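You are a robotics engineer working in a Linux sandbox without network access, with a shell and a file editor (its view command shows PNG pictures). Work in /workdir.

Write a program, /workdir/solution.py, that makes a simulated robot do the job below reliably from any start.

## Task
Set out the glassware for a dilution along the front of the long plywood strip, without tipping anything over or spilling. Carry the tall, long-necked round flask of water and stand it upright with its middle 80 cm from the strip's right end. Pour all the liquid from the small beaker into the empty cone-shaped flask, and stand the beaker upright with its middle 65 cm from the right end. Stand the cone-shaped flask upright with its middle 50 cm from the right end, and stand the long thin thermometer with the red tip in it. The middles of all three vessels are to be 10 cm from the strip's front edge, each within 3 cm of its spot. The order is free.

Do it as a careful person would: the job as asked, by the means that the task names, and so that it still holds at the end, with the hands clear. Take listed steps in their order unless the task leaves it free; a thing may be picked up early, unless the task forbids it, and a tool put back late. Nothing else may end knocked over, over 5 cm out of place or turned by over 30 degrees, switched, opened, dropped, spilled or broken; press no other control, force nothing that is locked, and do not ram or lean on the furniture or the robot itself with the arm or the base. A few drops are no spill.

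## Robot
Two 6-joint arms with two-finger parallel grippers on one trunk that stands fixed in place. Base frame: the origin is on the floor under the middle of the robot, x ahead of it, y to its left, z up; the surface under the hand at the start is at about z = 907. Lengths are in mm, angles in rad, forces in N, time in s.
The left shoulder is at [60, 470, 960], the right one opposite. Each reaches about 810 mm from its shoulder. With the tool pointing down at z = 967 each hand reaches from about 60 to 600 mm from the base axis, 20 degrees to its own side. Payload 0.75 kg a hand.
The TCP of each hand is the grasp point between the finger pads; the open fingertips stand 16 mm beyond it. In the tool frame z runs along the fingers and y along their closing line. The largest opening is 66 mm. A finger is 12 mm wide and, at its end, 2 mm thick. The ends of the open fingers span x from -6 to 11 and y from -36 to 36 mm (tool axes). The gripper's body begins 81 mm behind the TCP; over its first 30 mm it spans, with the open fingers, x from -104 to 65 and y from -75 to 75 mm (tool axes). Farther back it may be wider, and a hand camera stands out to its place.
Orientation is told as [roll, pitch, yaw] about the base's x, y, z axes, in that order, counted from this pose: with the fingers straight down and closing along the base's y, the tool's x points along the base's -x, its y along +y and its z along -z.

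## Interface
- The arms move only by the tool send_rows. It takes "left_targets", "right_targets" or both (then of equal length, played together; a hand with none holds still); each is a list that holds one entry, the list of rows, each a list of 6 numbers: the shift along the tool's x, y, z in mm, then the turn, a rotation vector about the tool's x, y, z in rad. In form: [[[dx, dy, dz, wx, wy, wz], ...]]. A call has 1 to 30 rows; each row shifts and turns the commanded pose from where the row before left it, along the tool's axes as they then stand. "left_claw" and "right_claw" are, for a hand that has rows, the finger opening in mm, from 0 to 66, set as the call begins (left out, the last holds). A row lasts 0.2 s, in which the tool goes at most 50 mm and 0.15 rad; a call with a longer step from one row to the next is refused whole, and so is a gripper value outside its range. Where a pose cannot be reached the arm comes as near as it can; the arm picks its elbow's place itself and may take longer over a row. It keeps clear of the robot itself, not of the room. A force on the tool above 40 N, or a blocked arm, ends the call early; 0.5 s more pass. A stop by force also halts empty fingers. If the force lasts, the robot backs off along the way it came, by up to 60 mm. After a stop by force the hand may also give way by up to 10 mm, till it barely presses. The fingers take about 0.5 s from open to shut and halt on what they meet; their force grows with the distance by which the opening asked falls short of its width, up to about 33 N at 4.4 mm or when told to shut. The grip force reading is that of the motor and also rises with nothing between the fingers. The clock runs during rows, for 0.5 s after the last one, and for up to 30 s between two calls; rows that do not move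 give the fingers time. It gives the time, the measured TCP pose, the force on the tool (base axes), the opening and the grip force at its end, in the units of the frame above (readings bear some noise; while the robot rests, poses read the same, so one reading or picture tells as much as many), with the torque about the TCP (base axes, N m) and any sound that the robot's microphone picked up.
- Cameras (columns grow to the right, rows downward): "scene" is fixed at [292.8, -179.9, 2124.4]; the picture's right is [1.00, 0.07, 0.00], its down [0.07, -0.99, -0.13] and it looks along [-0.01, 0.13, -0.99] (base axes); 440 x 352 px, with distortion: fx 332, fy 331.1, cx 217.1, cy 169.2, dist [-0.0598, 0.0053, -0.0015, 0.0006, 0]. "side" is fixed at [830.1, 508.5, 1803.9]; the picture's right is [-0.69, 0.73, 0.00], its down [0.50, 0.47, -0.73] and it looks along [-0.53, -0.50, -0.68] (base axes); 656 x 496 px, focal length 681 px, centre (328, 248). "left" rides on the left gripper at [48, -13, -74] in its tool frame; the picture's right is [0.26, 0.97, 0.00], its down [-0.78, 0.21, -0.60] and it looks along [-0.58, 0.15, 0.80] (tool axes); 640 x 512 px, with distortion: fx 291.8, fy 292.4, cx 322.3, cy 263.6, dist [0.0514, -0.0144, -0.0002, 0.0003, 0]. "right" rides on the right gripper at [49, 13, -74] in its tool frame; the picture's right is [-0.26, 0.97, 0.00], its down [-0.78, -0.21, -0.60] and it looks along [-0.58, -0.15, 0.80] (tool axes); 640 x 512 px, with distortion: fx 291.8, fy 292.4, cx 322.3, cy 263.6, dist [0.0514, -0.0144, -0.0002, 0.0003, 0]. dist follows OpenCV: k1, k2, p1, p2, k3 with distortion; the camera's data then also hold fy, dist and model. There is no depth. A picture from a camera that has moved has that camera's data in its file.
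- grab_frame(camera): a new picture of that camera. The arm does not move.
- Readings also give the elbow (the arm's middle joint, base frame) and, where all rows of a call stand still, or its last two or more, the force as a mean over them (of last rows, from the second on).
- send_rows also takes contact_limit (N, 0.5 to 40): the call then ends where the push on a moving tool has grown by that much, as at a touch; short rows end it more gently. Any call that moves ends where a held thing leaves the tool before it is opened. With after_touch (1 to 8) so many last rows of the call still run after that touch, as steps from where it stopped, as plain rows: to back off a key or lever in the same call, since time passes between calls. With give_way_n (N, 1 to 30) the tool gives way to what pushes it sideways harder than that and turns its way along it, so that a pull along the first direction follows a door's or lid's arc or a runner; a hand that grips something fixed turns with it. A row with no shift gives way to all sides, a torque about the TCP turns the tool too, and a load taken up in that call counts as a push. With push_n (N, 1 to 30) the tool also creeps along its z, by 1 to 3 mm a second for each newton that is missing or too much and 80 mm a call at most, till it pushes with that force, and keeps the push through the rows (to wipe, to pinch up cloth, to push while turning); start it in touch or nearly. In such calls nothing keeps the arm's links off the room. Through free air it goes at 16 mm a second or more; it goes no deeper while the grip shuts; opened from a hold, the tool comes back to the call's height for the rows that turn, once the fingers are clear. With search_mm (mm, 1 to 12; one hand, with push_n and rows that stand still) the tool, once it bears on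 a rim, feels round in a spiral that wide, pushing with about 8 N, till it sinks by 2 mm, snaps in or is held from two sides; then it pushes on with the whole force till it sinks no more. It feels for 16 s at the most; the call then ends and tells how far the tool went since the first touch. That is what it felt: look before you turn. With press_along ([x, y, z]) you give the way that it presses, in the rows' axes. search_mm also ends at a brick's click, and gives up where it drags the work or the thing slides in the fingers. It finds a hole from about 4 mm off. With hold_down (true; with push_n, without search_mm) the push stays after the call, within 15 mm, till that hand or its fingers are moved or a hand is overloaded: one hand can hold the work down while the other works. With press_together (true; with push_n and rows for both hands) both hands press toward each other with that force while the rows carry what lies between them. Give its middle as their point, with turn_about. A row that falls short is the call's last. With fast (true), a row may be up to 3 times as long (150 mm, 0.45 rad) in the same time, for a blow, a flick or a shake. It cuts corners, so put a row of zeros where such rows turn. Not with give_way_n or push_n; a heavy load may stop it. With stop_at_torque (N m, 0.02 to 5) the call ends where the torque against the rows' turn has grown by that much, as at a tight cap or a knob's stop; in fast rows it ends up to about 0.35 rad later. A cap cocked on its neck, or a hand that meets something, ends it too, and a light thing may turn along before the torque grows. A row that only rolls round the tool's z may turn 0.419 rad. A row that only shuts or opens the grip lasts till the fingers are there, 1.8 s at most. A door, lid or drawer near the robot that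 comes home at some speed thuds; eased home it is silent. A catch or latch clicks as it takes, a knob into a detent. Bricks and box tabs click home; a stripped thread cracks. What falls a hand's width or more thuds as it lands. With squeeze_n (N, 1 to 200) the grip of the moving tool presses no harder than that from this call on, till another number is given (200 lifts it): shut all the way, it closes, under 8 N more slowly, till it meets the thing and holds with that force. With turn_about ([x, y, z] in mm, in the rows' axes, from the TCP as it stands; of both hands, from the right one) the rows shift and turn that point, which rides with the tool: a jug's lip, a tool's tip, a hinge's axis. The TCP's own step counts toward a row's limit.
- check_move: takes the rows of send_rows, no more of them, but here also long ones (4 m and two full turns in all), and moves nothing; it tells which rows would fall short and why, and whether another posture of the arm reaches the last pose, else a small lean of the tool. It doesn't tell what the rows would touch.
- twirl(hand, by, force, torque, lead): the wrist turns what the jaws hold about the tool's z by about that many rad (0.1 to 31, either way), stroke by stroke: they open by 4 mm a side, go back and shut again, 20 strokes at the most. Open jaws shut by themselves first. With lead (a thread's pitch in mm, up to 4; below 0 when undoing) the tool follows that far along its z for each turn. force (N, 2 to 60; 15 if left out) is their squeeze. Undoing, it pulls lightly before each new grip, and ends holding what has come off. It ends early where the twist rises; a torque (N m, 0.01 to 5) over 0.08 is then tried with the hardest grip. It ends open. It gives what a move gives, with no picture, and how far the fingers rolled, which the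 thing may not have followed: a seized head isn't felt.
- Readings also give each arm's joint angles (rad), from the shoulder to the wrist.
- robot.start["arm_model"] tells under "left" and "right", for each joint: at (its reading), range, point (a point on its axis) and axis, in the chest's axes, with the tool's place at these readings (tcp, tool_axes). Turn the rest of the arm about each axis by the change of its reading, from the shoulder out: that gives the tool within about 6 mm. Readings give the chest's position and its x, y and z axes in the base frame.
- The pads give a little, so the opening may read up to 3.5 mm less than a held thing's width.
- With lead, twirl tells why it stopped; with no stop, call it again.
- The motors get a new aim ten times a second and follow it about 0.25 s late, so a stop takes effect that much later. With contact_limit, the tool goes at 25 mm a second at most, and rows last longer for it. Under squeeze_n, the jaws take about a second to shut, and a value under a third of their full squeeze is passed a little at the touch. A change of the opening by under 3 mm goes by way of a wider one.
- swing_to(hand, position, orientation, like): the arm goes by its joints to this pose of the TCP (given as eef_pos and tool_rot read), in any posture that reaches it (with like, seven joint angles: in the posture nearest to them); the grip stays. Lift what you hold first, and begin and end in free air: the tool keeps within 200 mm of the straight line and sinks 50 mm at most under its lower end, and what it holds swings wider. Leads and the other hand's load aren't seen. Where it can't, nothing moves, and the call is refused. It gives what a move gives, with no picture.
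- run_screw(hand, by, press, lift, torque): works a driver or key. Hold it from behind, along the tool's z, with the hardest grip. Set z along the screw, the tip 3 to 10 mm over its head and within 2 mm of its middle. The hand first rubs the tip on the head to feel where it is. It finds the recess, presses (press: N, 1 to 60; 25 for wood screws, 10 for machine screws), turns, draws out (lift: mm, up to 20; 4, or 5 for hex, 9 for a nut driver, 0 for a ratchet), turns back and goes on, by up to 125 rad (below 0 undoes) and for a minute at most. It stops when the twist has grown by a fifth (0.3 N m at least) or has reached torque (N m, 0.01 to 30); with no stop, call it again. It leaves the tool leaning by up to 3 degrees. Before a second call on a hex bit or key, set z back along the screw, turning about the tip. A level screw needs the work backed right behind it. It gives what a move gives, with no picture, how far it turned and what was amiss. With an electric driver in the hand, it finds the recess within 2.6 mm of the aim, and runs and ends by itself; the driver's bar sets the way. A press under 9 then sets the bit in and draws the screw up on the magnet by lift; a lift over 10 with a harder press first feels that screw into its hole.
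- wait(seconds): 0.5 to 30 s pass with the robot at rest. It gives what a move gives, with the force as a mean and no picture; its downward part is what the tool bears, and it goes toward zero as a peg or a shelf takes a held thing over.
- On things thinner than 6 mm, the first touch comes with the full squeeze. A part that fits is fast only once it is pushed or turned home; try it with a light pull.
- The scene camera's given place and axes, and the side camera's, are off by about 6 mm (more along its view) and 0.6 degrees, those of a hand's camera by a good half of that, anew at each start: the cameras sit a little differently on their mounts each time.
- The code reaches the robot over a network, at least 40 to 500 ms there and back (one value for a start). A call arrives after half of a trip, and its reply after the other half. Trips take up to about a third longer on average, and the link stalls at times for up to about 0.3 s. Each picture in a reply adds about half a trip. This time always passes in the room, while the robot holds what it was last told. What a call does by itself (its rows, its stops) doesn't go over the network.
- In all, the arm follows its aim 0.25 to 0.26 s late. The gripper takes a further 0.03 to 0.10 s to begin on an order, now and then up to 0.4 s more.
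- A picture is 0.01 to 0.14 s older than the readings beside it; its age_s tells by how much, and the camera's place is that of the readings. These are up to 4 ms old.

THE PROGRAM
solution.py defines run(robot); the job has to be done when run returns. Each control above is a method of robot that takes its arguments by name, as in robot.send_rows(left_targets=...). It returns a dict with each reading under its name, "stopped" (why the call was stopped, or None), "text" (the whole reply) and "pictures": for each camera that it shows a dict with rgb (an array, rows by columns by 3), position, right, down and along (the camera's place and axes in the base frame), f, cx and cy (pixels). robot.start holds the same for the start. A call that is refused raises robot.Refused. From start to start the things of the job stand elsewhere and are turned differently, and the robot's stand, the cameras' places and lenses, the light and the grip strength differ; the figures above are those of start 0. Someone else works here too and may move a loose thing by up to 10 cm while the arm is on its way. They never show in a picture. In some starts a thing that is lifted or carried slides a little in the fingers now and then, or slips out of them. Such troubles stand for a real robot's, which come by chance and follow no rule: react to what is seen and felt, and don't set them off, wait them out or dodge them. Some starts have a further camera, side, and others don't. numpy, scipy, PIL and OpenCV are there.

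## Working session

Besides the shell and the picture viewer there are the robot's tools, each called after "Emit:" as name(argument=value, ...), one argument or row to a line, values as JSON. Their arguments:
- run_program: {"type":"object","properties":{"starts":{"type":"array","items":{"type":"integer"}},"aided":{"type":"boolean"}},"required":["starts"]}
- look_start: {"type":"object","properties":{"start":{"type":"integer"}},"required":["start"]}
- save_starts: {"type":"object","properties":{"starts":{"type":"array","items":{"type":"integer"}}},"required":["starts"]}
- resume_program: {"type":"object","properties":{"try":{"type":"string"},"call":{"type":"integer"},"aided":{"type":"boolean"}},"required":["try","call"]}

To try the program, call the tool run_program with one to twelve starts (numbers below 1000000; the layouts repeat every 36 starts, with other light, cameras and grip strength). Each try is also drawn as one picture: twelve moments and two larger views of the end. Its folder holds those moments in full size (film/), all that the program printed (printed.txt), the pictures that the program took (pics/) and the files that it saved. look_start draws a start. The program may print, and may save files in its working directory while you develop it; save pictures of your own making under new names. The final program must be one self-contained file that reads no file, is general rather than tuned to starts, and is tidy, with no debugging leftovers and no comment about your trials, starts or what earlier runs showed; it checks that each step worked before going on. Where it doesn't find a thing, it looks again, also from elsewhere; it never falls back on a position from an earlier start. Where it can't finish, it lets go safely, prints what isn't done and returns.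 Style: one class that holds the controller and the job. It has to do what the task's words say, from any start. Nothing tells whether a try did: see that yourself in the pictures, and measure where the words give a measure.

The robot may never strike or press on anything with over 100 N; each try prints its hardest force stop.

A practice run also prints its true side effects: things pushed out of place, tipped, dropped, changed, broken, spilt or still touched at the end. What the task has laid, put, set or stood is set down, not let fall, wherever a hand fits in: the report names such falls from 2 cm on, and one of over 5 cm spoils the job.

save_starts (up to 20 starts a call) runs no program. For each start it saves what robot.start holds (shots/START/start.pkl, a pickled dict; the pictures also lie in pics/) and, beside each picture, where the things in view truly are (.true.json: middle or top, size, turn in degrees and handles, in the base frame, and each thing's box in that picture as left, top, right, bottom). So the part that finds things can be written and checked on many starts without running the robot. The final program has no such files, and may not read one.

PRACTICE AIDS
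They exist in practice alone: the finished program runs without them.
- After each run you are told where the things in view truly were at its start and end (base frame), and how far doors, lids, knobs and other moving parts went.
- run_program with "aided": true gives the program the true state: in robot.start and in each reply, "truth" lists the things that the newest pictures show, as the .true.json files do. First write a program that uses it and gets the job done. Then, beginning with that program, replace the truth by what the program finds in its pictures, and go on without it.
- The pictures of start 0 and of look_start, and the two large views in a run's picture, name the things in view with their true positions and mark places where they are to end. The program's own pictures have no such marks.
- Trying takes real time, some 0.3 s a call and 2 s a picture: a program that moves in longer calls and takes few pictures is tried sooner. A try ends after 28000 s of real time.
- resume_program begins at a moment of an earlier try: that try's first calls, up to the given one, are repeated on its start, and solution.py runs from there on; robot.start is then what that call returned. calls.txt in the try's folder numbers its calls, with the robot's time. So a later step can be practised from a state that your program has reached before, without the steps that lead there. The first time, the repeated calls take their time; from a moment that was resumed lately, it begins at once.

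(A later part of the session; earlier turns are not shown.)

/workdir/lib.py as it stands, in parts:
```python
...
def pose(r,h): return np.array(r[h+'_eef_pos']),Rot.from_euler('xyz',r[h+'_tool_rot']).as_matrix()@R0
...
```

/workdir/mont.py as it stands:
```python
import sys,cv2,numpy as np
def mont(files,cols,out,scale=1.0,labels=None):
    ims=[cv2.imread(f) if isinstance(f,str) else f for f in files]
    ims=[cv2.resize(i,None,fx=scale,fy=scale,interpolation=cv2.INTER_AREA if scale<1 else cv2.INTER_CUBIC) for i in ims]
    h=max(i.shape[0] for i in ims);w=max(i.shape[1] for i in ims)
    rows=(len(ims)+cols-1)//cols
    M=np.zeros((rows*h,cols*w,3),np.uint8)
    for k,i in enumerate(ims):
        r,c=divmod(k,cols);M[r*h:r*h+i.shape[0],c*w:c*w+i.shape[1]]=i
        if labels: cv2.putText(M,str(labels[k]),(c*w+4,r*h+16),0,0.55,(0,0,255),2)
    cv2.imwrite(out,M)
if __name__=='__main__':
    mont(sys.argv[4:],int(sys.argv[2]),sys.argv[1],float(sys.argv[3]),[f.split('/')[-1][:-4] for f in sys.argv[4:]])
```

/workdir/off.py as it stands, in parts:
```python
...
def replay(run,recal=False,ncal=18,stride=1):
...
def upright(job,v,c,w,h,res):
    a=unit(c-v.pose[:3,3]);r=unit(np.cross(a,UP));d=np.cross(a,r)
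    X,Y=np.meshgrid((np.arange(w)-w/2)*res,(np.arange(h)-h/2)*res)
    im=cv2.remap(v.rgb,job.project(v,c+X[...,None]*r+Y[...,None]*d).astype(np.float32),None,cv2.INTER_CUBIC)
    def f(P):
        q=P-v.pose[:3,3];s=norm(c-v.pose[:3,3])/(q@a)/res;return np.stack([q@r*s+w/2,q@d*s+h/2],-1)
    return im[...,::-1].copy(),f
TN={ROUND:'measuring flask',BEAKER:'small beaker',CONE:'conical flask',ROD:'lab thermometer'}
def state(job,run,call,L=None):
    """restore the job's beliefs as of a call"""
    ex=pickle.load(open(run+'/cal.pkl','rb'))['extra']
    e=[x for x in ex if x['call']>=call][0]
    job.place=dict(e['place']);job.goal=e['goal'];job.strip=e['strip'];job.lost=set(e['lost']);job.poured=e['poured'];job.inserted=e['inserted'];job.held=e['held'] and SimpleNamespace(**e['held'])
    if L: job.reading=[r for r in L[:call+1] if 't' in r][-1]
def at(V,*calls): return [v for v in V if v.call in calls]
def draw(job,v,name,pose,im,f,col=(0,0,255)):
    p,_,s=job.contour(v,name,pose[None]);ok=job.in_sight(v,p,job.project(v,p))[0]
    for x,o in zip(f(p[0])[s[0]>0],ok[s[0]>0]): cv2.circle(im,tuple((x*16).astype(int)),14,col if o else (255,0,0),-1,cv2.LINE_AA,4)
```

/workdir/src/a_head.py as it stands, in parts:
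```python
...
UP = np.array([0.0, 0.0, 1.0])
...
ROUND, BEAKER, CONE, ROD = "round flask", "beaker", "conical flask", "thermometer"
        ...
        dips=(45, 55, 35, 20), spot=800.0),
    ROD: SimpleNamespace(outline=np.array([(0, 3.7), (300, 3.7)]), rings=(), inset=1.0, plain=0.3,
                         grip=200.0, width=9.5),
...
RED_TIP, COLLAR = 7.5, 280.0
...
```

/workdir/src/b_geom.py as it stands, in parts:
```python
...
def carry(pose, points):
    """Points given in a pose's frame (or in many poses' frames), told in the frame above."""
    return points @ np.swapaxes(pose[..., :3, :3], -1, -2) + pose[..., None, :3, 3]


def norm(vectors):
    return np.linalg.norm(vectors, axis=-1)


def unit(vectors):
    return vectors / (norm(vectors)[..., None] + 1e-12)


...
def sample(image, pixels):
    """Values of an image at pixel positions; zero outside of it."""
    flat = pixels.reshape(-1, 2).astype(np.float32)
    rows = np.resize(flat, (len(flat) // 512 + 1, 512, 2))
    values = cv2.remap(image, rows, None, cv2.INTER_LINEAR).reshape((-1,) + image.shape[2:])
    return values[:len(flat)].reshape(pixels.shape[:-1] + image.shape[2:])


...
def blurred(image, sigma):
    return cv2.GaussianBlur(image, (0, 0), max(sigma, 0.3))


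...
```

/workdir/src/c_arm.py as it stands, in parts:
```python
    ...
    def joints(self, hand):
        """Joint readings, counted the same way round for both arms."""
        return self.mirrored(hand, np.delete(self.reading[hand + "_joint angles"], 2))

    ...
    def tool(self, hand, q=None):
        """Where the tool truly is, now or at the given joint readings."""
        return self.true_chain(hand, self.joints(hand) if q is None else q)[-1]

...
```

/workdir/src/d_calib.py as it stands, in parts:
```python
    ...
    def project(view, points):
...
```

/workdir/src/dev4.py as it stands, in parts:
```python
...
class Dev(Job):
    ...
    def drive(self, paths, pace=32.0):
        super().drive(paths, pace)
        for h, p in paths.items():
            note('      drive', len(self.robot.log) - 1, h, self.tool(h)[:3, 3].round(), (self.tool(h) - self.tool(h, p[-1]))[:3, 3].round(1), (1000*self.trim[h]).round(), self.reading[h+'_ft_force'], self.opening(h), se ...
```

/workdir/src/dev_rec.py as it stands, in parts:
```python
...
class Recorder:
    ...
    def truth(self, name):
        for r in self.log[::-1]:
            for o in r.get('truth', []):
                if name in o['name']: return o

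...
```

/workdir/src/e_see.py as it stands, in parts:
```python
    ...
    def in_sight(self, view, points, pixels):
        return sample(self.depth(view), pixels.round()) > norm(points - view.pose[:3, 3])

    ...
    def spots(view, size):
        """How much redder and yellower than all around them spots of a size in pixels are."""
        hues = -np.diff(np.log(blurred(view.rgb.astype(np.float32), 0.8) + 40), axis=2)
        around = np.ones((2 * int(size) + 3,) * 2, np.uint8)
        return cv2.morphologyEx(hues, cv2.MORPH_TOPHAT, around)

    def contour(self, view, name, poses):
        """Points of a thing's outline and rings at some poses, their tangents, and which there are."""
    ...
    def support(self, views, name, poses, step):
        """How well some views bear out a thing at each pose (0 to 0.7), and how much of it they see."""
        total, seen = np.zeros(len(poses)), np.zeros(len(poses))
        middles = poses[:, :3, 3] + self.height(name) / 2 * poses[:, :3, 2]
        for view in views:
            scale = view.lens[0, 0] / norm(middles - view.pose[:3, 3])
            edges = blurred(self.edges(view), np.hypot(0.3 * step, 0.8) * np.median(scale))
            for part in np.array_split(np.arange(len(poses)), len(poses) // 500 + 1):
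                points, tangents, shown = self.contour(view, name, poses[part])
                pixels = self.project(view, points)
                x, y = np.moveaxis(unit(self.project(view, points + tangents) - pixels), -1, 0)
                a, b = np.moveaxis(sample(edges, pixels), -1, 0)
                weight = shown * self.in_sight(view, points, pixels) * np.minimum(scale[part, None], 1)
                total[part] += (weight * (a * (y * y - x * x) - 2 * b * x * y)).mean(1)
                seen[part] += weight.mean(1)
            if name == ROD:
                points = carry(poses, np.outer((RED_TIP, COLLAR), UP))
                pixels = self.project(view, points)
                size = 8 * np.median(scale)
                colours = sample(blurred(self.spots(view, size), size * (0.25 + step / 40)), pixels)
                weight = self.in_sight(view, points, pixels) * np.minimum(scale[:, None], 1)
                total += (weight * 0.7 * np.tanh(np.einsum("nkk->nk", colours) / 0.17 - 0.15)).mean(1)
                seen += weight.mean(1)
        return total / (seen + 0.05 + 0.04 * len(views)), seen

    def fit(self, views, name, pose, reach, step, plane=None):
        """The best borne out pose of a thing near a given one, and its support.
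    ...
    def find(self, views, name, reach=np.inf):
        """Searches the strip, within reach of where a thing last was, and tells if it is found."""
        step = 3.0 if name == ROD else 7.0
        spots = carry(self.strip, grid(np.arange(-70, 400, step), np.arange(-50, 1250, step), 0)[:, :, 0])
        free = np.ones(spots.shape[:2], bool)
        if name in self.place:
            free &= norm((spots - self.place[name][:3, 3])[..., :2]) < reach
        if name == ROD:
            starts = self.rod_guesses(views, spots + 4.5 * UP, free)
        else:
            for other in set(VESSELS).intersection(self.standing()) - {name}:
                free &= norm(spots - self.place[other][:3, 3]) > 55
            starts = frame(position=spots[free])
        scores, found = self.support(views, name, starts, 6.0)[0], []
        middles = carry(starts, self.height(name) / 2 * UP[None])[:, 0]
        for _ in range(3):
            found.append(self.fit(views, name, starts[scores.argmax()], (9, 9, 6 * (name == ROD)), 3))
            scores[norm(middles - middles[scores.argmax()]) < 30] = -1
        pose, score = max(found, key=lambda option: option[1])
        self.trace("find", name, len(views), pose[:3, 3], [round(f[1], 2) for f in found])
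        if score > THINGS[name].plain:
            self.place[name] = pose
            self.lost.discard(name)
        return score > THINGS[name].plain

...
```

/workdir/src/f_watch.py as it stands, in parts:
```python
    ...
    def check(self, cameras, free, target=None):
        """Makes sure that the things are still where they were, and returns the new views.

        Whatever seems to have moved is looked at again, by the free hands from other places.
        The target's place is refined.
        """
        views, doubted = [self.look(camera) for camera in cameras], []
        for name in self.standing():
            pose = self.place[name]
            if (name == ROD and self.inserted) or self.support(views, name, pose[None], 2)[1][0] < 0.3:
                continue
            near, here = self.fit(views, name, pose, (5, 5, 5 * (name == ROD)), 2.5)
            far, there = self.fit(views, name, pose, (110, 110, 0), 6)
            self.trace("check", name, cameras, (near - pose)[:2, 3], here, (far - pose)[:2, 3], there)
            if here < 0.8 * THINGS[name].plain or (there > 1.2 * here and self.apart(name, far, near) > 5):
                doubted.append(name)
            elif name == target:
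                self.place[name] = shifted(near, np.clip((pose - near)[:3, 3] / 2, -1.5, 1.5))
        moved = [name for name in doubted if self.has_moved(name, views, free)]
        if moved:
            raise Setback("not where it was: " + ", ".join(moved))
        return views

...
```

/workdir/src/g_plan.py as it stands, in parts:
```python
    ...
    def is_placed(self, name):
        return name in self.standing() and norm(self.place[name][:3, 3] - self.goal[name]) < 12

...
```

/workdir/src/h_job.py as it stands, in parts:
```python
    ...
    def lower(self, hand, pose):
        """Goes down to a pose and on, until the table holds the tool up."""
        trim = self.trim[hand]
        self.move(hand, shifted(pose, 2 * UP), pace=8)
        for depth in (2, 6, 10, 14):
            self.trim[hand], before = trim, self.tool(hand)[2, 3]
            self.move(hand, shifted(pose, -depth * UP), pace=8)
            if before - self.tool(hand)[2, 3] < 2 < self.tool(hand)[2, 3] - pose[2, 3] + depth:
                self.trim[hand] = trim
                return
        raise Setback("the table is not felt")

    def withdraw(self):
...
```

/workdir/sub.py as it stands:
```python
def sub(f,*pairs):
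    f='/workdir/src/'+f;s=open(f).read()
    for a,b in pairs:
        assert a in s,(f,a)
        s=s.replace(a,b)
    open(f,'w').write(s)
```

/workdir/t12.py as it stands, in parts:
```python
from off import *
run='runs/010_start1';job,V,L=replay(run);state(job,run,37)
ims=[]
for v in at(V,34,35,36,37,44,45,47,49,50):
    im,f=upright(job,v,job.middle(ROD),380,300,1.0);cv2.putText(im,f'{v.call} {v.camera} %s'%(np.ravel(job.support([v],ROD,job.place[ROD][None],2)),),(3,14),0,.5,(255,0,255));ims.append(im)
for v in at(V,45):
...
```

View /workdir/tmp/a.png

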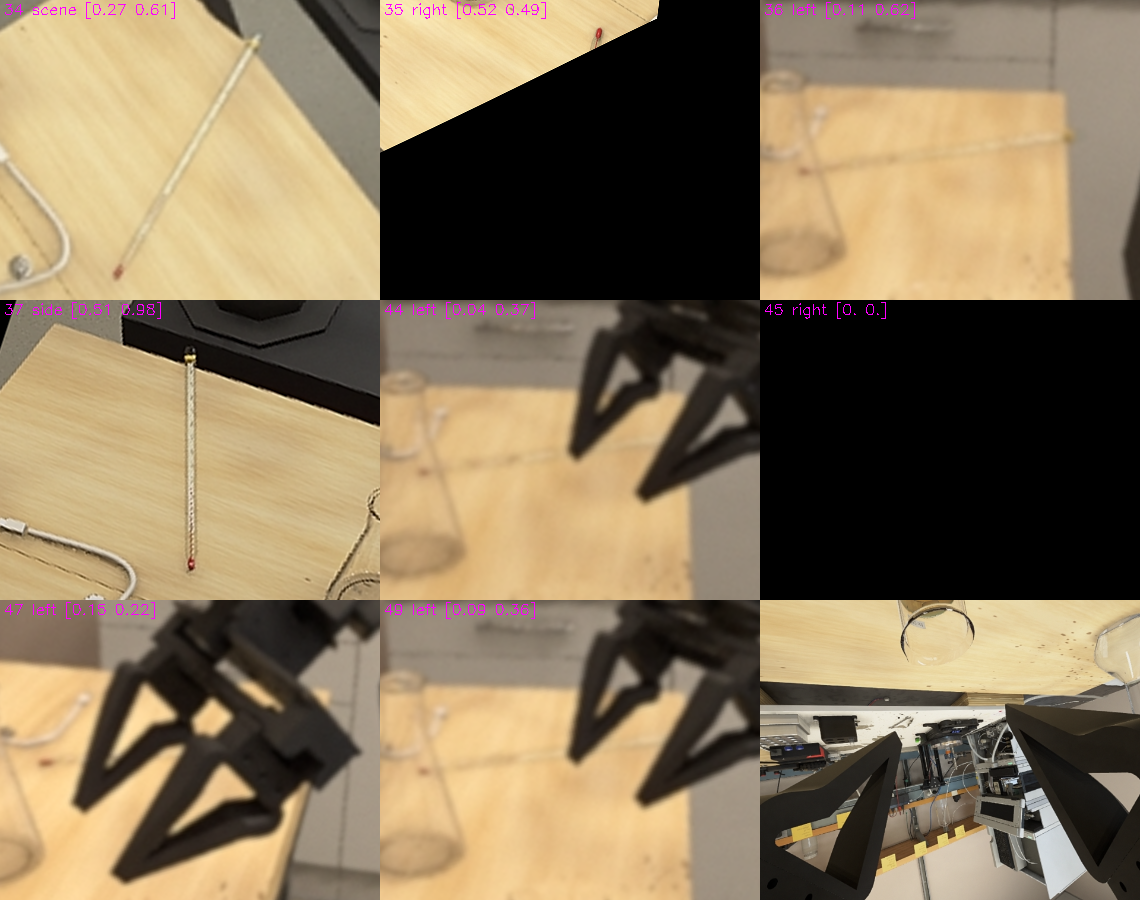

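```bash
cd /workdir && cat > t13.py <<'E'
from off import *
def comp(job,view,pose,step=1):
    name=ROD;poses=pose[None]
    scale=view.lens[0,0]/norm(poses[:,:3,3]+150*poses[:,:3,2]-view.pose[:3,3])
    edges=blurred(job.edges(view),np.hypot(.3*step,.8)*scale[0])
    points,tangents,shown=job.contour(view,name,poses);pixels=job.project(view,points)
    x,y=np.moveaxis(unit(job.project(view,points+tangents)-pixels),-1,0);a,b=np.moveaxis(sample(edges,pixels),-1,0)
    w=shown*job.in_sight(view,points,pixels);e=(w*(a*(y*y-x*x)-2*b*x*y)).sum()/(w.sum()+1e-6)
    points=carry(poses,np.outer((RED_TIP,COLLAR),UP));pixels=job.project(view,points);size=8*scale[0]
    c=sample(blurred(job.spots(view,size),size*(.25+step/40)),pixels);ok=job.in_sight(view,points,pixels)[0]
    return np.r_[scale,w.mean(),e,np.where(ok,np.einsum('nkk->k',c),np.nan)]
for r in ('010_start1','010_start2','010_start3'):
    run='runs/'+r;job,V,L=replay(run);state(job,run,37)
    T=np.array([comp(job,v,job.place[ROD]) for v in V[:22]])
    for v,t in sorted(zip(V,T),key=lambda o:o[1][0]):
        if t[1]>0: print(r[-1],v.call,v.camera,t)
    if r=='010_start1':
      for c in (56,78,93,176):
        state(job,run,c);print('false',np.nanmean([comp(job,v,job.place[ROD]) for v in V[:22]],0))
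E
python3 t13.py | awk '{printf "%s%s", $0, (NR%2?"  |  ":"\n")}'
```

```text
1 0 scene [0.31 1.   0.34 0.12 0.08]  |  1 1 scene [0.31 1.   0.36 0.13 0.08]
1 11 left [0.35 1.   0.2  0.06 0.09]  |  1 0 side [0.49 1.   0.54 0.26 0.23]
1 4 side [0.49 1.   0.54 0.26 0.23]  |  1 24 right [0.6  1.   0.58 0.29 0.34]
1 32 right [0.61 0.8  0.54  nan 0.3 ]  |  1 20 right [0.62 0.68 0.55 0.25 0.31]
1 28 right [0.69 1.   0.54 0.33 0.32]  |  1 16 right [0.7  0.56 0.53 0.36  nan]
1 8 right [0.7  0.86 0.59  nan  nan]  |  1 0 right [0.81 0.59 0.63  nan 0.35]
1 2 right [0.81 0.59 0.65  nan 0.35]  |  false [0.47 0.46 0.38 0.01 0.01]
false [0.49 0.52 0.51 0.01 0.01]  |  false [0.47 0.47 0.49 0.02 0.  ]
false [0.46 0.47 0.24 0.15 0.01]  |  2 0 scene [0.26 0.97 0.28 0.04 0.05]
2 1 scene [0.26 0.97 0.29 0.04 0.05]  |  2 11 left [0.37 1.   0.38 0.02 0.03]
2 23 left [0.39 0.47 0.52 0.07  nan]  |  2 19 left [0.41 0.15 0.56 0.44  nan]
2 0 side [0.58 1.   0.51 0.16 0.19]  |  2 4 side [0.58 1.   0.51 0.16 0.19]
2 24 right [0.6  1.   0.45 0.28 0.23]  |  2 32 right [0.61 1.   0.48 0.26 0.23]
2 20 right [0.62 0.62 0.35 0.25 0.25]  |  2 8 right [0.67 1.   0.54 0.33 0.25]
2 28 right [0.7  0.92 0.5  0.31 0.21]  |  2 16 right [0.7  1.   0.48 0.29 0.25]
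2 2 right [0.76 0.39 0.54  nan 0.24]  |  2 0 right [0.76 0.39 0.54  nan 0.24]
3 0 scene [0.32 1.   0.38 0.15 0.07]  |  3 1 scene [0.32 1.   0.39 0.16 0.08]
3 11 left [0.4  1.   0.46 0.11 0.17]  |  3 23 left [0.43 0.06 0.48  nan  nan]
3 0 side [0.43 1.   0.51 0.22 0.18]  |  3 4 side [0.43 1.   0.51 0.22 0.17]
3 32 right [0.62 0.89 0.56  nan 0.18]  |  3 24 right [0.64 0.94 0.56 0.32 0.25]
3 8 right [0.67 0.76 0.62 0.34  nan]  |  3 20 right [0.68 0.7  0.58  nan 0.24]
3 28 right [0.69 0.53 0.51 0.35  nan]  |  3 0 right [0.75 0.73 0.58 0.37 0.32]
3 2 right [0.75 0.73 0.59 0.37 0.32]  |  3 16 right [0.76 1.   0.57 0.37 0.25]
```

```bash
cd /workdir && python3 - <<'E'
from sub import sub
sub('e_see.py',('''        total, seen = np.zeros(len(poses)), np.zeros(len(poses))
''','''        total, seen = np.zeros(len(poses)), np.zeros(len(poses))
        marks, marks_seen = np.full((len(poses), 2), 0.02), np.full((len(poses), 2), 0.03)
'''),('''                weight = self.in_sight(view, points, pixels) * np.minimum(scale[:, None], 1)
                total += (weight * 0.7 * np.tanh(np.einsum("nkk->nk", colours) / 0.17 - 0.15)).mean(1)
                seen += weight.mean(1)
        return total / (seen + 0.05 + 0.04 * len(views)), seen
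''','''                detail = np.minimum(scale[:, None], 0.7)
                weight = self.in_sight(view, points, pixels) * detail ** 2
                marks += weight * np.tanh(np.einsum("nkk->nk", colours) / (0.3 * detail))
                marks_seen += weight
        if name == ROD:
            total *= np.sqrt(np.prod(marks / marks_seen, 1))
        return total / (seen + 0.05 + 0.04 * len(views)), seen
'''),('''        scores, found = self.support(views, name, starts, 6.0)[0], []
''','''        scores, found = self.support(views, name, starts, 6.0)[0], []
        if name in self.place:
            found.append(self.fit(views, name, self.place[name], (9, 9, 6 * (name == ROD)), 3))
'''))
sub('a_head.py',("inset=1.0, plain=0.3,","inset=1.0, plain=0.22,"))
sub('f_watch.py',("[1][0] < 0.3:","[1][0] < 0.55:"))
sub('g_plan.py',("self.goal[name]) < 12","self.goal[name]) < 15"))
sub('h_job.py',('''                self.trim[hand] = trim
                return
''','''                self.trim[hand] = trim
                self.drive({hand: self.joints(hand)})
                return
'''))
E
cat > t14.py <<'E'
from off import *
run='runs/010_start3';job,V,L=replay(run)
ims=[]
for c in (147,157):
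  state(job,run,c,L);pose=job.tool('left')@job.held.hold
  for v in at(V,c-3,c-2,c-1,c):
    im,f=upright(job,v,(pose@[0,0,100,1])[:3],280,420,.7);draw(job,v,ROUND,pose,im,f);cv2.putText(im,f'{v.call} {v.camera}',(3,14),0,.5,(255,0,255));ims.append(im)
for c in (142,147,152,157): print({k:x for k,x in at(V,c)[0].truth[TN[ROUND]].items() if k!='box'})
mont(ims,4,'tmp/a.png')
E
./build.sh dev4.py; python3 t14.py
```

```text
{'name': 'measuring flask', 'centre': [533.0, 427.0, 1025.0], 'size': [71.0, 71.0, 210.0], 'yaw': -2.0, 'tilt': 1, 'foot_top_z': [920.0, 1131.0]}
{'name': 'measuring flask', 'centre': [472.0, 339.0, 1013.0], 'size': [71.0, 71.0, 210.0], 'yaw': -16.0, 'tilt': 7, 'foot_top_z': [903.0, 1123.0]}
{'name': 'measuring flask', 'centre': [439.0, 293.0, 1023.0], 'size': [71.0, 71.0, 210.0], 'yaw': -22.0, 'tilt': 5, 'foot_top_z': [914.0, 1132.0]}
{'name': 'measuring flask', 'centre': [396.0, 228.0, 1025.0], 'size': [71.0, 71.0, 210.0], 'yaw': -32.0, 'tilt': 4, 'foot_top_z': [917.0, 1134.0]}
```

View /workdir/tmp/a.png

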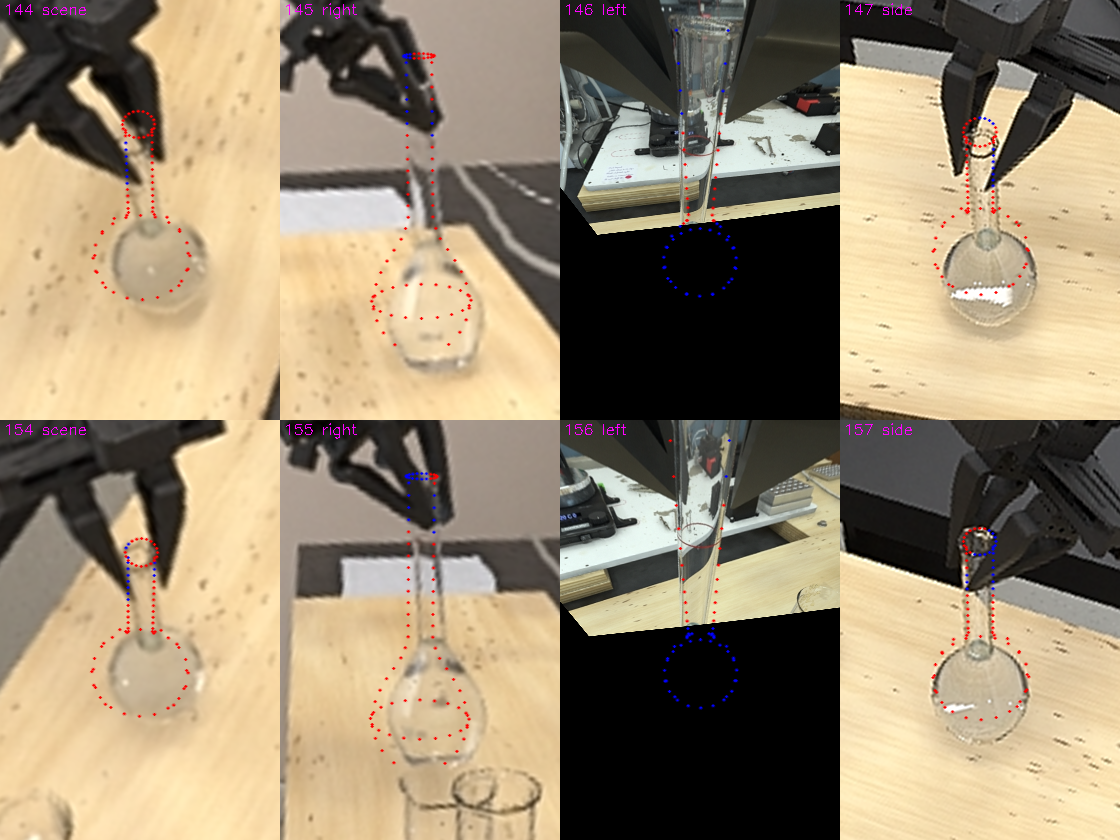

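Emit:
run_program(
  starts=[4,5,6,7,8,9,10,11,12,13,14,15],
  aided=true,
)

```text
start 4: the program ran to its end; ended at 289 s after 207 calls; force stops 0; side effects: none; picture: runs/011_start4/film.png
truly, at the start (base frame, mm): small beaker middle [394.0, -48.0, 944.0], turned 161.0 degrees; conical flask middle [325.0, -194.0, 979.0], turned 63.0 degrees; plywood front strip top [371.0, 15.0, 907.0], turned -90.0 degrees; measuring flask middle [326.0, 232.0, 1012.0], turned 35.0 degrees; lab thermometer middle [389.0, -419.0, 912.0], turned 105.0 degrees; white data connector middle [514.0, -518.0, 910.0], turned -85.0 degrees; paper label middle [651.0, 405.0, 921.0], turned -90.0 degrees
truly, at the end (base frame, mm): small beaker middle [338.0, 26.0, 944.0], turned 177.0 degrees; conical flask middle [338.0, -124.0, 979.0], turned 64.0 degrees; plywood front strip top [371.0, 15.0, 907.0], turned -90.0 degrees; measuring flask middle [335.0, 180.0, 1012.0], turned 27.0 degrees; lab thermometer middle [340.0, -135.0, 1061.0], turned -90.0 degrees; white data connector middle [514.0, -518.0, 910.0], turned -85.0 degrees; paper label middle [651.0, 405.0, 921.0], turned -90.0 degrees
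truly, parts that move: stir knob turns from 0 (shut) to 270 (open) degrees: 0 at the start, 0 to 0 on the way, 0 at the end; heat knob turns from 0 (shut) to 270 (open) degrees: 0 at the start, 0 to 0 on the way, 0 at the end; hotplate power switch turns from -12 (shut) to 12 (open) degrees: 12 at the start, 12 to 12 on the way, 12 at the end; clamp jaw turns from -3 (shut) to 25 (open) degrees: -0.8 at the start, -0.8 to -0.8 on the way, -0.8 at the end
The glassware is set out.

start 5: the program ran to its end; ended at 1344 s after 813 calls; force stops 0; side effects: none; picture: runs/011_start5/film.png
truly, at the start (base frame, mm): small beaker middle [420.0, 34.0, 944.0], turned 102.0 degrees; conical flask middle [419.0, -80.0, 979.0], turned -155.0 degrees; plywood front strip top [421.0, 115.0, 907.0], turned -90.0 degrees; measuring flask middle [361.0, 312.0, 1012.0], turned 7.0 degrees; lab thermometer middle [398.0, -295.0, 912.0], turned -62.0 degrees; white data connector middle [564.0, -418.0, 910.0], turned -85.0 degrees
truly, at the end (base frame, mm): small beaker middle [390.0, 125.0, 944.0], turned 136.0 degrees; conical flask middle [390.0, -23.0, 979.0], turned -154.0 degrees; plywood front strip top [421.0, 115.0, 907.0], turned -90.0 degrees; measuring flask middle [388.0, 276.0, 1012.0], turned -1.0 degrees; lab thermometer middle [381.0, -18.0, 1061.0], turned 158.0 degrees; white data connector middle [564.0, -418.0, 910.0], turned -85.0 degrees
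truly, parts that move: hotplate power switch turns from -12 (shut) to 12 (open) degrees: 12 at the start, 12 to 12 on the way, 12 at the end; stir knob turns from 0 (shut) to 270 (open) degrees: 0 at the start, 0 to 0 on the way, 0 at the end; heat knob turns from 0 (shut) to 270 (open) degrees: 0 at the start, 0 to 0 on the way, 0 at the end
Setback: the thermometer is not in the flask
Setback: not to be seen: thermometer
Setback: not to be seen: thermometer
Setback: not to be seen: thermometer
Setback: not to be seen: thermometer
Setback: not to be seen: thermometer
Setback: not to be seen: thermometer
Setback: not to be seen: thermometer
Setback: not to be seen: thermometer
Setback: not to be seen: thermometer
Setback: not to be seen: thermometer
Setback: not to be seen: thermometer
Setback: not to be seen: thermometer
Setback: not to be seen: thermometer
Setback: not to be seen: thermometer
Setback: not to be seen: thermometer
Not done: the thermometer does not stand where it should.

start 6: the program ran to its end; ended at 260 s after 197 calls; force stops 0; side effects: none; picture: runs/011_start6/film.png
truly, at the start (base frame, mm): small beaker middle [331.0, 68.0, 944.0], turned 165.0 degrees; conical flask middle [429.0, -3.0, 979.0], turned -104.0 degrees; plywood front strip top [371.0, 115.0, 907.0], turned -90.0 degrees; measuring flask middle [446.0, 226.0, 1012.0], turned 163.0 degrees; lab thermometer middle [311.0, -260.0, 912.0], turned 85.0 degrees; white data connector middle [514.0, -418.0, 910.0], turned -85.0 degrees; paper label middle [651.0, 505.0, 921.0], turned -90.0 degrees
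truly, at the end (base frame, mm): small beaker middle [341.0, 127.0, 944.0], turned 159.0 degrees; conical flask middle [341.0, -24.0, 979.0], turned -96.0 degrees; plywood front strip top [371.0, 115.0, 907.0], turned -90.0 degrees; measuring flask middle [337.0, 277.0, 1012.0], turned 159.0 degrees; lab thermometer middle [346.0, -34.0, 1061.0], turned -59.0 degrees; white data connector middle [514.0, -418.0, 910.0], turned -85.0 degrees; paper label middle [651.0, 505.0, 921.0], turned -90.0 degrees
truly, parts that move: hotplate power switch turns from -12 (shut) to 12 (open) degrees: 12 at the start, 12 to 12 on the way, 12 at the end; stir knob turns from 0 (shut) to 270 (open) degrees: 0 at the start, 0 to 0 on the way, 0 at the end; heat knob turns from 0 (shut) to 270 (open) degrees: 0 at the start, 0 to 0 on the way, 0 at the end; clamp jaw turns from -3 (shut) to 25 (open) degrees: -0.8 at the start, -0.8 to -0.8 on the way, -0.8 at the end
The glassware is set out.

start 7: the program ran to its end; ended at 1141 s after 785 calls; force stops 0; side effects: none; picture: runs/011_start7/film.png
truly, at the start (base frame, mm): small beaker middle [499.0, 153.0, 944.0], turned -51.0 degrees; conical flask middle [420.0, -74.0, 979.0], turned 104.0 degrees; plywood front strip top [421.0, 115.0, 907.0], turned -90.0 degrees; measuring flask middle [529.0, 326.0, 1012.0], turned -94.0 degrees; lab thermometer middle [526.0, -161.0, 912.0], turned -97.0 degrees; white data connector middle [564.0, -418.0, 910.0], turned -85.0 degrees
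truly, at the end (base frame, mm): small beaker middle [390.0, 124.0, 944.0], turned 13.0 degrees; conical flask middle [391.0, -26.0, 979.0], turned 110.0 degrees; plywood front strip top [421.0, 115.0, 907.0], turned -90.0 degrees; measuring flask middle [389.0, 275.0, 1012.0], turned -113.0 degrees; lab thermometer middle [380.0, -24.0, 1060.0], turned 166.0 degrees; white data connector middle [564.0, -418.0, 910.0], turned -85.0 degrees
truly, parts that move: hotplate power switch turns from -12 (shut) to 12 (open) degrees: 12 at the start, 12 to 12 on the way, 12 at the end; stir knob turns from 0 (shut) to 270 (open) degrees: 0 at the start, 0 to 0 on the way, 0 at the end; heat knob turns from 0 (shut) to 270 (open) degrees: 0 at the start, 0 to 0 on the way, 0 at the end
Setback: there is no free way for the beaker
Setback: the conical flask has slid in the fingers
Setback: the thermometer is not in the flask
Setback: not to be seen: thermometer
Setback: not to be seen: thermometer
Setback: not to be seen: thermometer
Setback: not to be seen: thermometer
Setback: not to be seen: thermometer
Setback: not to be seen: thermometer
Setback: not to be seen: thermometer
Setback: not to be seen: thermometer
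Setback: not to be seen: thermometer
Setback: not to be seen: thermometer
Setback: not to be seen: thermometer
Setback: not to be seen: thermometer
Setback: not to be seen: thermometer
Not done: the thermometer does not stand where it should.

start 8: the program ran to its end; ended at 563 s after 436 calls; force stops 0; side effects: none; picture: runs/011_start8/film.png
truly, at the start (base frame, mm): small beaker middle [485.0, 1.0, 944.0], turned 82.0 degrees; conical flask middle [559.0, -130.0, 979.0], turned 8.0 degrees; plywood front strip top [471.0, 65.0, 907.0], turned -90.0 degrees; measuring flask middle [592.0, 322.0, 1012.0], turned 142.0 degrees; lab thermometer middle [496.0, -347.0, 912.0], turned 68.0 degrees; white data connector middle [614.0, -468.0, 910.0], turned -85.0 degrees
truly, at the end (base frame, mm): small beaker middle [437.0, 78.0, 944.0], turned 79.0 degrees; conical flask middle [435.0, -74.0, 979.0], turned 22.0 degrees; plywood front strip top [471.0, 65.0, 907.0], turned -90.0 degrees; measuring flask middle [430.0, 224.0, 1012.0], turned 118.0 degrees; lab thermometer middle [496.0, -347.0, 912.0], turned 68.0 degrees; white data connector middle [614.0, -468.0, 910.0], turned -85.0 degrees
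truly, parts that move: heat knob turns from 0 (shut) to 270 (open) degrees: 0 at the start, 0 to 0 on the way, 0 at the end; stir knob turns from 0 (shut) to 270 (open) degrees: 0 at the start, 0 to 0 on the way, 0 at the end; hotplate power switch turns from -12 (shut) to 12 (open) degrees: 12 at the start, 12 to 12 on the way, 12 at the end; clamp jaw turns from -3 (shut) to 25 (open) degrees: -0.8 at the start, -0.8 to -0.8 on the way, -0.8 at the end
Setback: not where it was: thermometer
Setback: not where it was: thermometer
Setback: not where it was: thermometer
Setback: not where it was: thermometer
Setback: not where it was: thermometer
Setback: not where it was: thermometer
Setback: not where it was: thermometer
Setback: not where it was: thermometer
Setback: not where it was: thermometer
Setback: not where it was: thermometer
Setback: not where it was: thermometer
Setback: not where it was: thermometer
Setback: not where it was: thermometer
Setback: not where it was: thermometer
Setback: not where it was: thermometer
Setback: not where it was: thermometer
Not done: the thermometer does not stand where it should.

start 9: the program ran to its end; ended at 933 s after 623 calls; force stops 0; side effects: none; picture: runs/011_start9/film.png
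truly, at the start (base frame, mm): small beaker middle [494.0, 17.0, 944.0], turned 62.0 degrees; conical flask middle [354.0, -82.0, 979.0], turned -18.0 degrees; plywood front strip top [371.0, 65.0, 907.0], turned -90.0 degrees; measuring flask middle [312.0, 276.0, 1012.0], turned 175.0 degrees; lab thermometer middle [390.0, -349.0, 912.0], turned -87.0 degrees; white data connector middle [514.0, -468.0, 910.0], turned -85.0 degrees; paper label middle [651.0, 455.0, 921.0], turned -90.0 degrees
truly, at the end (base frame, mm): small beaker middle [340.0, 75.0, 944.0], turned 112.0 degrees; conical flask middle [340.0, -72.0, 979.0], turned -10.0 degrees; plywood front strip top [371.0, 65.0, 907.0], turned -90.0 degrees; measuring flask middle [338.0, 224.0, 1012.0], turned 164.0 degrees; lab thermometer middle [364.0, -444.0, 913.0], turned -87.0 degrees; white data connector middle [514.0, -468.0, 910.0], turned -85.0 degrees; paper label middle [651.0, 455.0, 921.0], turned -90.0 degrees
truly, parts that move: hotplate power switch turns from -12 (shut) to 12 (open) degrees: 12 at the start, 12 to 12 on the way, 12 at the end; stir knob turns from 0 (shut) to 270 (open) degrees: 0 at the start, 0 to 0 on the way, 0 at the end; heat knob turns from 0 (shut) to 270 (open) degrees: 0 at the start, 0 to 0 on the way, 0 at the end
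Setback: not where it was: thermometer
Setback: not where it was: thermometer
Setback: not where it was: thermometer
Setback: not where it was: thermometer
Setback: not where it was: thermometer
Setback: not where it was: thermometer
Setback: not where it was: thermometer
Setback: not where it was: thermometer
Setback: not where it was: thermometer
Setback: not where it was: thermometer
Setback: not where it was: thermometer
Setback: not where it was: thermometer
Setback: not where it was: thermometer
Setback: not where it was: thermometer
Setback: not where it was: thermometer
Setback: not where it was: thermometer
Not done: the thermometer does not stand where it should.

start 10: the program ran to its end; ended at 896 s after 599 calls; force stops 1, the hardest at 40 N; side effects: none; picture: runs/011_start10/film.png
truly, at the start (base frame, mm): small beaker middle [492.0, -47.0, 944.0], turned -147.0 degrees; conical flask middle [529.0, -256.0, 979.0], turned 51.0 degrees; plywood front strip top [421.0, 15.0, 907.0], turned -90.0 degrees; measuring flask middle [476.0, 263.0, 1012.0], turned -66.0 degrees; lab thermometer middle [369.0, -369.0, 912.0], turned -69.0 degrees; white data connector middle [564.0, -518.0, 910.0], turned -85.0 degrees
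truly, at the end (base frame, mm): small beaker middle [392.0, 27.0, 944.0], turned -159.0 degrees; conical flask middle [392.0, -123.0, 979.0], turned 74.0 degrees; plywood front strip top [421.0, 15.0, 907.0], turned -90.0 degrees; measuring flask middle [395.0, 186.0, 1012.0], turned -89.0 degrees; lab thermometer middle [381.0, -119.0, 1060.0], turned 155.0 degrees; white data connector middle [564.0, -518.0, 910.0], turned -85.0 degrees
truly, parts that move: heat knob turns from 0 (shut) to 270 (open) degrees: 0 at the start, 0 to 0 on the way, 0 at the end; hotplate power switch turns from -12 (shut) to 12 (open) degrees: 12 at the start, 12 to 12 on the way, 12 at the end; stir knob turns from 0 (shut) to 270 (open) degrees: 0 at the start, 0 to 0 on the way, 0 at the end; second tweezer leg turns from 0 (shut) to 4 (open) degrees: 0 at the start, 0 to 0 on the way, 0 at the end
Setback: not where it was: thermometer
Setback: not where it was: thermometer
Setback: not where it was: thermometer
Setback: not where it was: thermometer
Setback: not where it was: thermometer
Setback: not where it was: thermometer
Setback: not where it was: thermometer
Setback: not where it was: thermometer
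Setback: not where it was: thermometer
Setback: the round flask has slid in the fingers
Setback: a move ended early: stopped in row 1 (right hand): the force on the tool passed its limit at 40 N (the readings are from after the stop); the commanded pose is now the measured one
Setback: the thermometer is not in the flask
Setback: not to be seen: thermometer
Setback: not to be seen: thermometer
Setback: not to be seen: thermometer
Setback: not to be seen: thermometer
Not done: the thermometer does not stand where it should.

start 11: the program ran to its end; ended at 1228 s after 1110 calls; force stops 0; side effects: none; picture: runs/011_start11/film.png
truly, at the start (base frame, mm): small beaker middle [453.0, 83.0, 944.0], turned -153.0 degrees; conical flask middle [434.0, -99.0, 979.0], turned -153.0 degrees; plywood front strip top [421.0, 65.0, 907.0], turned -90.0 degrees; measuring flask middle [342.0, 318.0, 1012.0], turned 19.0 degrees; lab thermometer middle [452.0, -356.0, 912.0], turned 63.0 degrees; white data connector middle [564.0, -468.0, 910.0], turned -85.0 degrees
truly, at the end (base frame, mm): small beaker middle [483.0, 94.0, 944.0], turned 39.0 degrees; conical flask middle [434.0, -99.0, 979.0], turned -153.0 degrees; plywood front strip top [421.0, 65.0, 907.0], turned -90.0 degrees; measuring flask middle [342.0, 318.0, 1012.0], turned 19.0 degrees; lab thermometer middle [452.0, -356.0, 912.0], turned 63.0 degrees; white data connector middle [564.0, -468.0, 910.0], turned -85.0 degrees
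truly, parts that move: hotplate power switch turns from -12 (shut) to 12 (open) degrees: 12 at the start, 12 to 12 on the way, 12 at the end; stir knob turns from 0 (shut) to 270 (open) degrees: 0 at the start, 0 to 0 on the way, 0 at the end; heat knob turns from 0 (shut) to 270 (open) degrees: 0 at the start, 0 to 0 on the way, 0 at the end
Setback: not where it was: thermometer
Setback: not where it was: thermometer
Setback: not where it was: thermometer
Setback: not where it was: thermometer
Setback: not where it was: thermometer
Setback: not where it was: thermometer
Setback: not where it was: thermometer
Setback: not where it was: thermometer
Setback: not where it was: thermometer
Setback: not where it was: thermometer
Setback: not where it was: thermometer
Setback: not where it was: thermometer
Setback: not where it was: thermometer
Setback: not where it was: thermometer
Setback: not where it was: thermometer
Setback: not where it was: thermometer
Not done: the beaker is not emptied into the conical flask.
Not done: the beaker does not stand where it should.
Not done: the conical flask does not stand where it should.
Not done: the round flask does not stand where it should.
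Not done: the thermometer does not stand where it should.

start 12: the program ran to its end; ended at 352 s after 212 calls; force stops 0; side effects: none; picture: runs/011_start12/film.png
truly, at the start (base frame, mm): small beaker middle [383.0, 80.0, 944.0], turned -92.0 degrees; conical flask middle [408.0, -80.0, 979.0], turned -73.0 degrees; plywood front strip top [421.0, 15.0, 907.0], turned -90.0 degrees; measuring flask middle [482.0, 334.0, 1012.0], turned -120.0 degrees; lab thermometer middle [357.0, -358.0, 912.0], turned 80.0 degrees; white data connector middle [564.0, -518.0, 910.0], turned -85.0 degrees
truly, at the end (base frame, mm): small beaker middle [389.0, 25.0, 944.0], turned 179.0 degrees; conical flask middle [391.0, -126.0, 979.0], turned -74.0 degrees; plywood front strip top [421.0, 15.0, 907.0], turned -90.0 degrees; measuring flask middle [387.0, 175.0, 1012.0], turned -150.0 degrees; lab thermometer middle [399.0, -133.0, 1060.0], turned -36.0 degrees; white data connector middle [564.0, -518.0, 910.0], turned -85.0 degrees
truly, parts that move: stir knob turns from 0 (shut) to 270 (open) degrees: 0 at the start, 0 to 0 on the way, 0 at the end; heat knob turns from 0 (shut) to 270 (open) degrees: 0 at the start, 0 to 0 on the way, 0 at the end; hotplate power switch turns from -12 (shut) to 12 (open) degrees: 12 at the start, 12 to 12 on the way, 12 at the end; clamp jaw turns from -3 (shut) to 25 (open) degrees: -0.8 at the start, -0.8 to -0.8 on the way, -0.8 at the end
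The glassware is set out.

start 13: the program ran to its end; ended at 854 s after 676 calls; force stops 0; side effects: none; picture: runs/011_start13/film.png
truly, at the start (base frame, mm): small beaker middle [467.0, 59.0, 944.0], turned -173.0 degrees; conical flask middle [329.0, -67.0, 979.0], turned -104.0 degrees; plywood front strip top [371.0, 65.0, 907.0], turned -90.0 degrees; measuring flask middle [447.0, 425.0, 1012.0], turned 34.0 degrees; lab thermometer middle [465.0, -247.0, 912.0], turned -170.0 degrees; white data connector middle [514.0, -468.0, 910.0], turned -85.0 degrees; paper label middle [651.0, 455.0, 921.0], turned -90.0 degrees
truly, at the end (base frame, mm): small beaker middle [338.0, 74.0, 944.0], turned 121.0 degrees; conical flask middle [329.0, -67.0, 979.0], turned -104.0 degrees; plywood front strip top [371.0, 65.0, 907.0], turned -90.0 degrees; measuring flask middle [339.0, 222.0, 1012.0], turned 0.0 degrees; lab thermometer middle [465.0, -247.0, 912.0], turned -170.0 degrees; white data connector middle [514.0, -468.0, 910.0], turned -85.0 degrees; paper label middle [651.0, 455.0, 921.0], turned -90.0 degrees
truly, parts that move: stir knob turns from 0 (shut) to 270 (open) degrees: 0 at the start, 0 to 0 on the way, 0 at the end; heat knob turns from 0 (shut) to 270 (open) degrees: 0 at the start, 0 to 0 on the way, 0 at the end; hotplate power switch turns from -12 (shut) to 12 (open) degrees: 12 at the start, 12 to 12 on the way, 12 at the end; clamp jaw turns from -3 (shut) to 25 (open) degrees: -0.8 at the start, -0.8 to -0.8 on the way, -0.8 at the end; chromatograph power switch turns from -12 (shut) to 12 (open) degrees: 12 at the start, 12 to 12 on the way, 12 at the end
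Setback: not where it was: thermometer
Setback: not where it was: thermometer
Setback: not where it was: thermometer
Setback: not where it was: thermometer
Setback: not where it was: thermometer
Setback: not where it was: thermometer
Setback: not where it was: thermometer
Setback: not where it was: thermometer
Setback: not where it was: thermometer
Setback: not where it was: thermometer
Setback: not where it was: thermometer
Setback: not where it was: thermometer
Setback: not where it was: thermometer
Setback: not where it was: thermometer
Setback: not where it was: thermometer
Setback: not where it was: thermometer
Not done: the thermometer does not stand where it should.

start 14: the program ran to its end; ended at 594 s after 445 calls; force stops 0; side effects: none; picture: runs/011_start14/film.png
truly, at the start (base frame, mm): small beaker middle [442.0, 114.0, 944.0], turned -50.0 degrees; conical flask middle [486.0, -114.0, 979.0], turned -7.0 degrees; plywood front strip top [371.0, 65.0, 907.0], turned -90.0 degrees; measuring flask middle [407.0, 412.0, 1012.0], turned -153.0 degrees; lab thermometer middle [476.0, -388.0, 912.0], turned 95.0 degrees; white data connector middle [514.0, -468.0, 910.0], turned -85.0 degrees; paper label middle [651.0, 455.0, 921.0], turned -90.0 degrees
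truly, at the end (base frame, mm): small beaker middle [339.0, 77.0, 944.0], turned -94.0 degrees; conical flask middle [337.0, -74.0, 979.0], turned 15.0 degrees; plywood front strip top [371.0, 65.0, 907.0], turned -90.0 degrees; measuring flask middle [338.0, 231.0, 1012.0], turned 164.0 degrees; lab thermometer middle [476.0, -388.0, 912.0], turned 95.0 degrees; white data connector middle [513.0, -468.0, 910.0], turned -85.0 degrees; paper label middle [651.0, 455.0, 921.0], turned -90.0 degrees
truly, parts that move: stir knob turns from 0 (shut) to 270 (open) degrees: 0 at the start, 0 to 0 on the way, 0 at the end; heat knob turns from 0 (shut) to 270 (open) degrees: 0 at the start, 0 to 0 on the way, 0 at the end; hotplate power switch turns from -12 (shut) to 12 (open) degrees: 12 at the start, 12 to 12 on the way, 12 at the end
Setback: the conical flask has slid in the fingers
Setback: the round flask has slid in the fingers
Setback: not where it was: thermometer
Setback: not where it was: thermometer
Setback: not where it was: thermometer
Setback: not where it was: thermometer
Setback: not where it was: thermometer
Setback: not where it was: thermometer
Setback: not where it was: thermometer
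Setback: not where it was: thermometer
Setback: not where it was: thermometer
Setback: not where it was: thermometer
Setback: not where it was: thermometer
Setback: not where it was: thermometer
Setback: not where it was: thermometer
Setback: not where it was: thermometer
Not done: the thermometer does not stand where it should.

start 15: the program ran to its end; ended at 951 s after 804 calls; force stops 1, the hardest at 40 N; side effects: spilled 6 ml or g; something was spilt; picture: runs/011_start15/film.png
truly, at the start (base frame, mm): small beaker middle [497.0, 139.0, 944.0], turned 91.0 degrees; conical flask middle [395.0, -125.0, 979.0], turned -151.0 degrees; plywood front strip top [371.0, 65.0, 907.0], turned -90.0 degrees; measuring flask middle [426.0, 431.0, 1012.0], turned 173.0 degrees; lab thermometer middle [417.0, -369.0, 912.0], turned 103.0 degrees; white data connector middle [514.0, -468.0, 910.0], turned -85.0 degrees; paper label middle [651.0, 455.0, 921.0], turned -90.0 degrees
truly, at the end (base frame, mm): small beaker middle [335.0, 72.0, 944.0], turned -106.0 degrees; conical flask middle [339.0, -73.0, 979.0], turned -131.0 degrees; plywood front strip top [371.0, 65.0, 907.0], turned -90.0 degrees; measuring flask middle [341.0, 228.0, 1012.0], turned 131.0 degrees; lab thermometer middle [417.0, -369.0, 912.0], turned 103.0 degrees; white data connector middle [514.0, -468.0, 910.0], turned -85.0 degrees; paper label middle [651.0, 455.0, 921.0], turned -90.0 degrees
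truly, parts that move: hotplate power switch turns from -12 (shut) to 12 (open) degrees: 12 at the start, 12 to 12 on the way, 12 at the end; stir knob turns from 0 (shut) to 270 (open) degrees: 0 at the start, 0 to 0 on the way, 0 at the end; heat knob turns from 0 (shut) to 270 (open) degrees: 0 at the start, 0 to 0 on the way, 0 at the end; chromatograph power switch turns from -12 (shut) to 12 (open) degrees: 12 at the start, 12 to 12 on the way, 12 at the end
Setback: not where it was: conical flask
Setback: not where it was: thermometer
Setback: not where it was: thermometer
Setback: not where it was: thermometer
Setback: not where it was: thermometer
Setback: not where it was: thermometer
Setback: the beaker has slid in the fingers
Setback: not where it was: thermometer
Setback: not where it was: thermometer
Setback: not where it was: thermometer
Setback: not where it was: thermometer
Setback: not where it was: thermometer
Setback: not where it was: thermometer
Setback: a move ended early: stopped in row 1 (right hand): the force on the tool passed its limit at 40 N (the readings are from after the stop); the commanded pose is now the measured one
Setback: not where it was: thermometer
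Setback: not where it was: thermometer
Not done: the thermometer does not stand where it should.
```

```bash
df -h /workdir | tail -1; du -sh /workdir/runs
```

```text
/dev/vda        252G  5.7G   76G   7% /
4.1G	/workdir/runs
```

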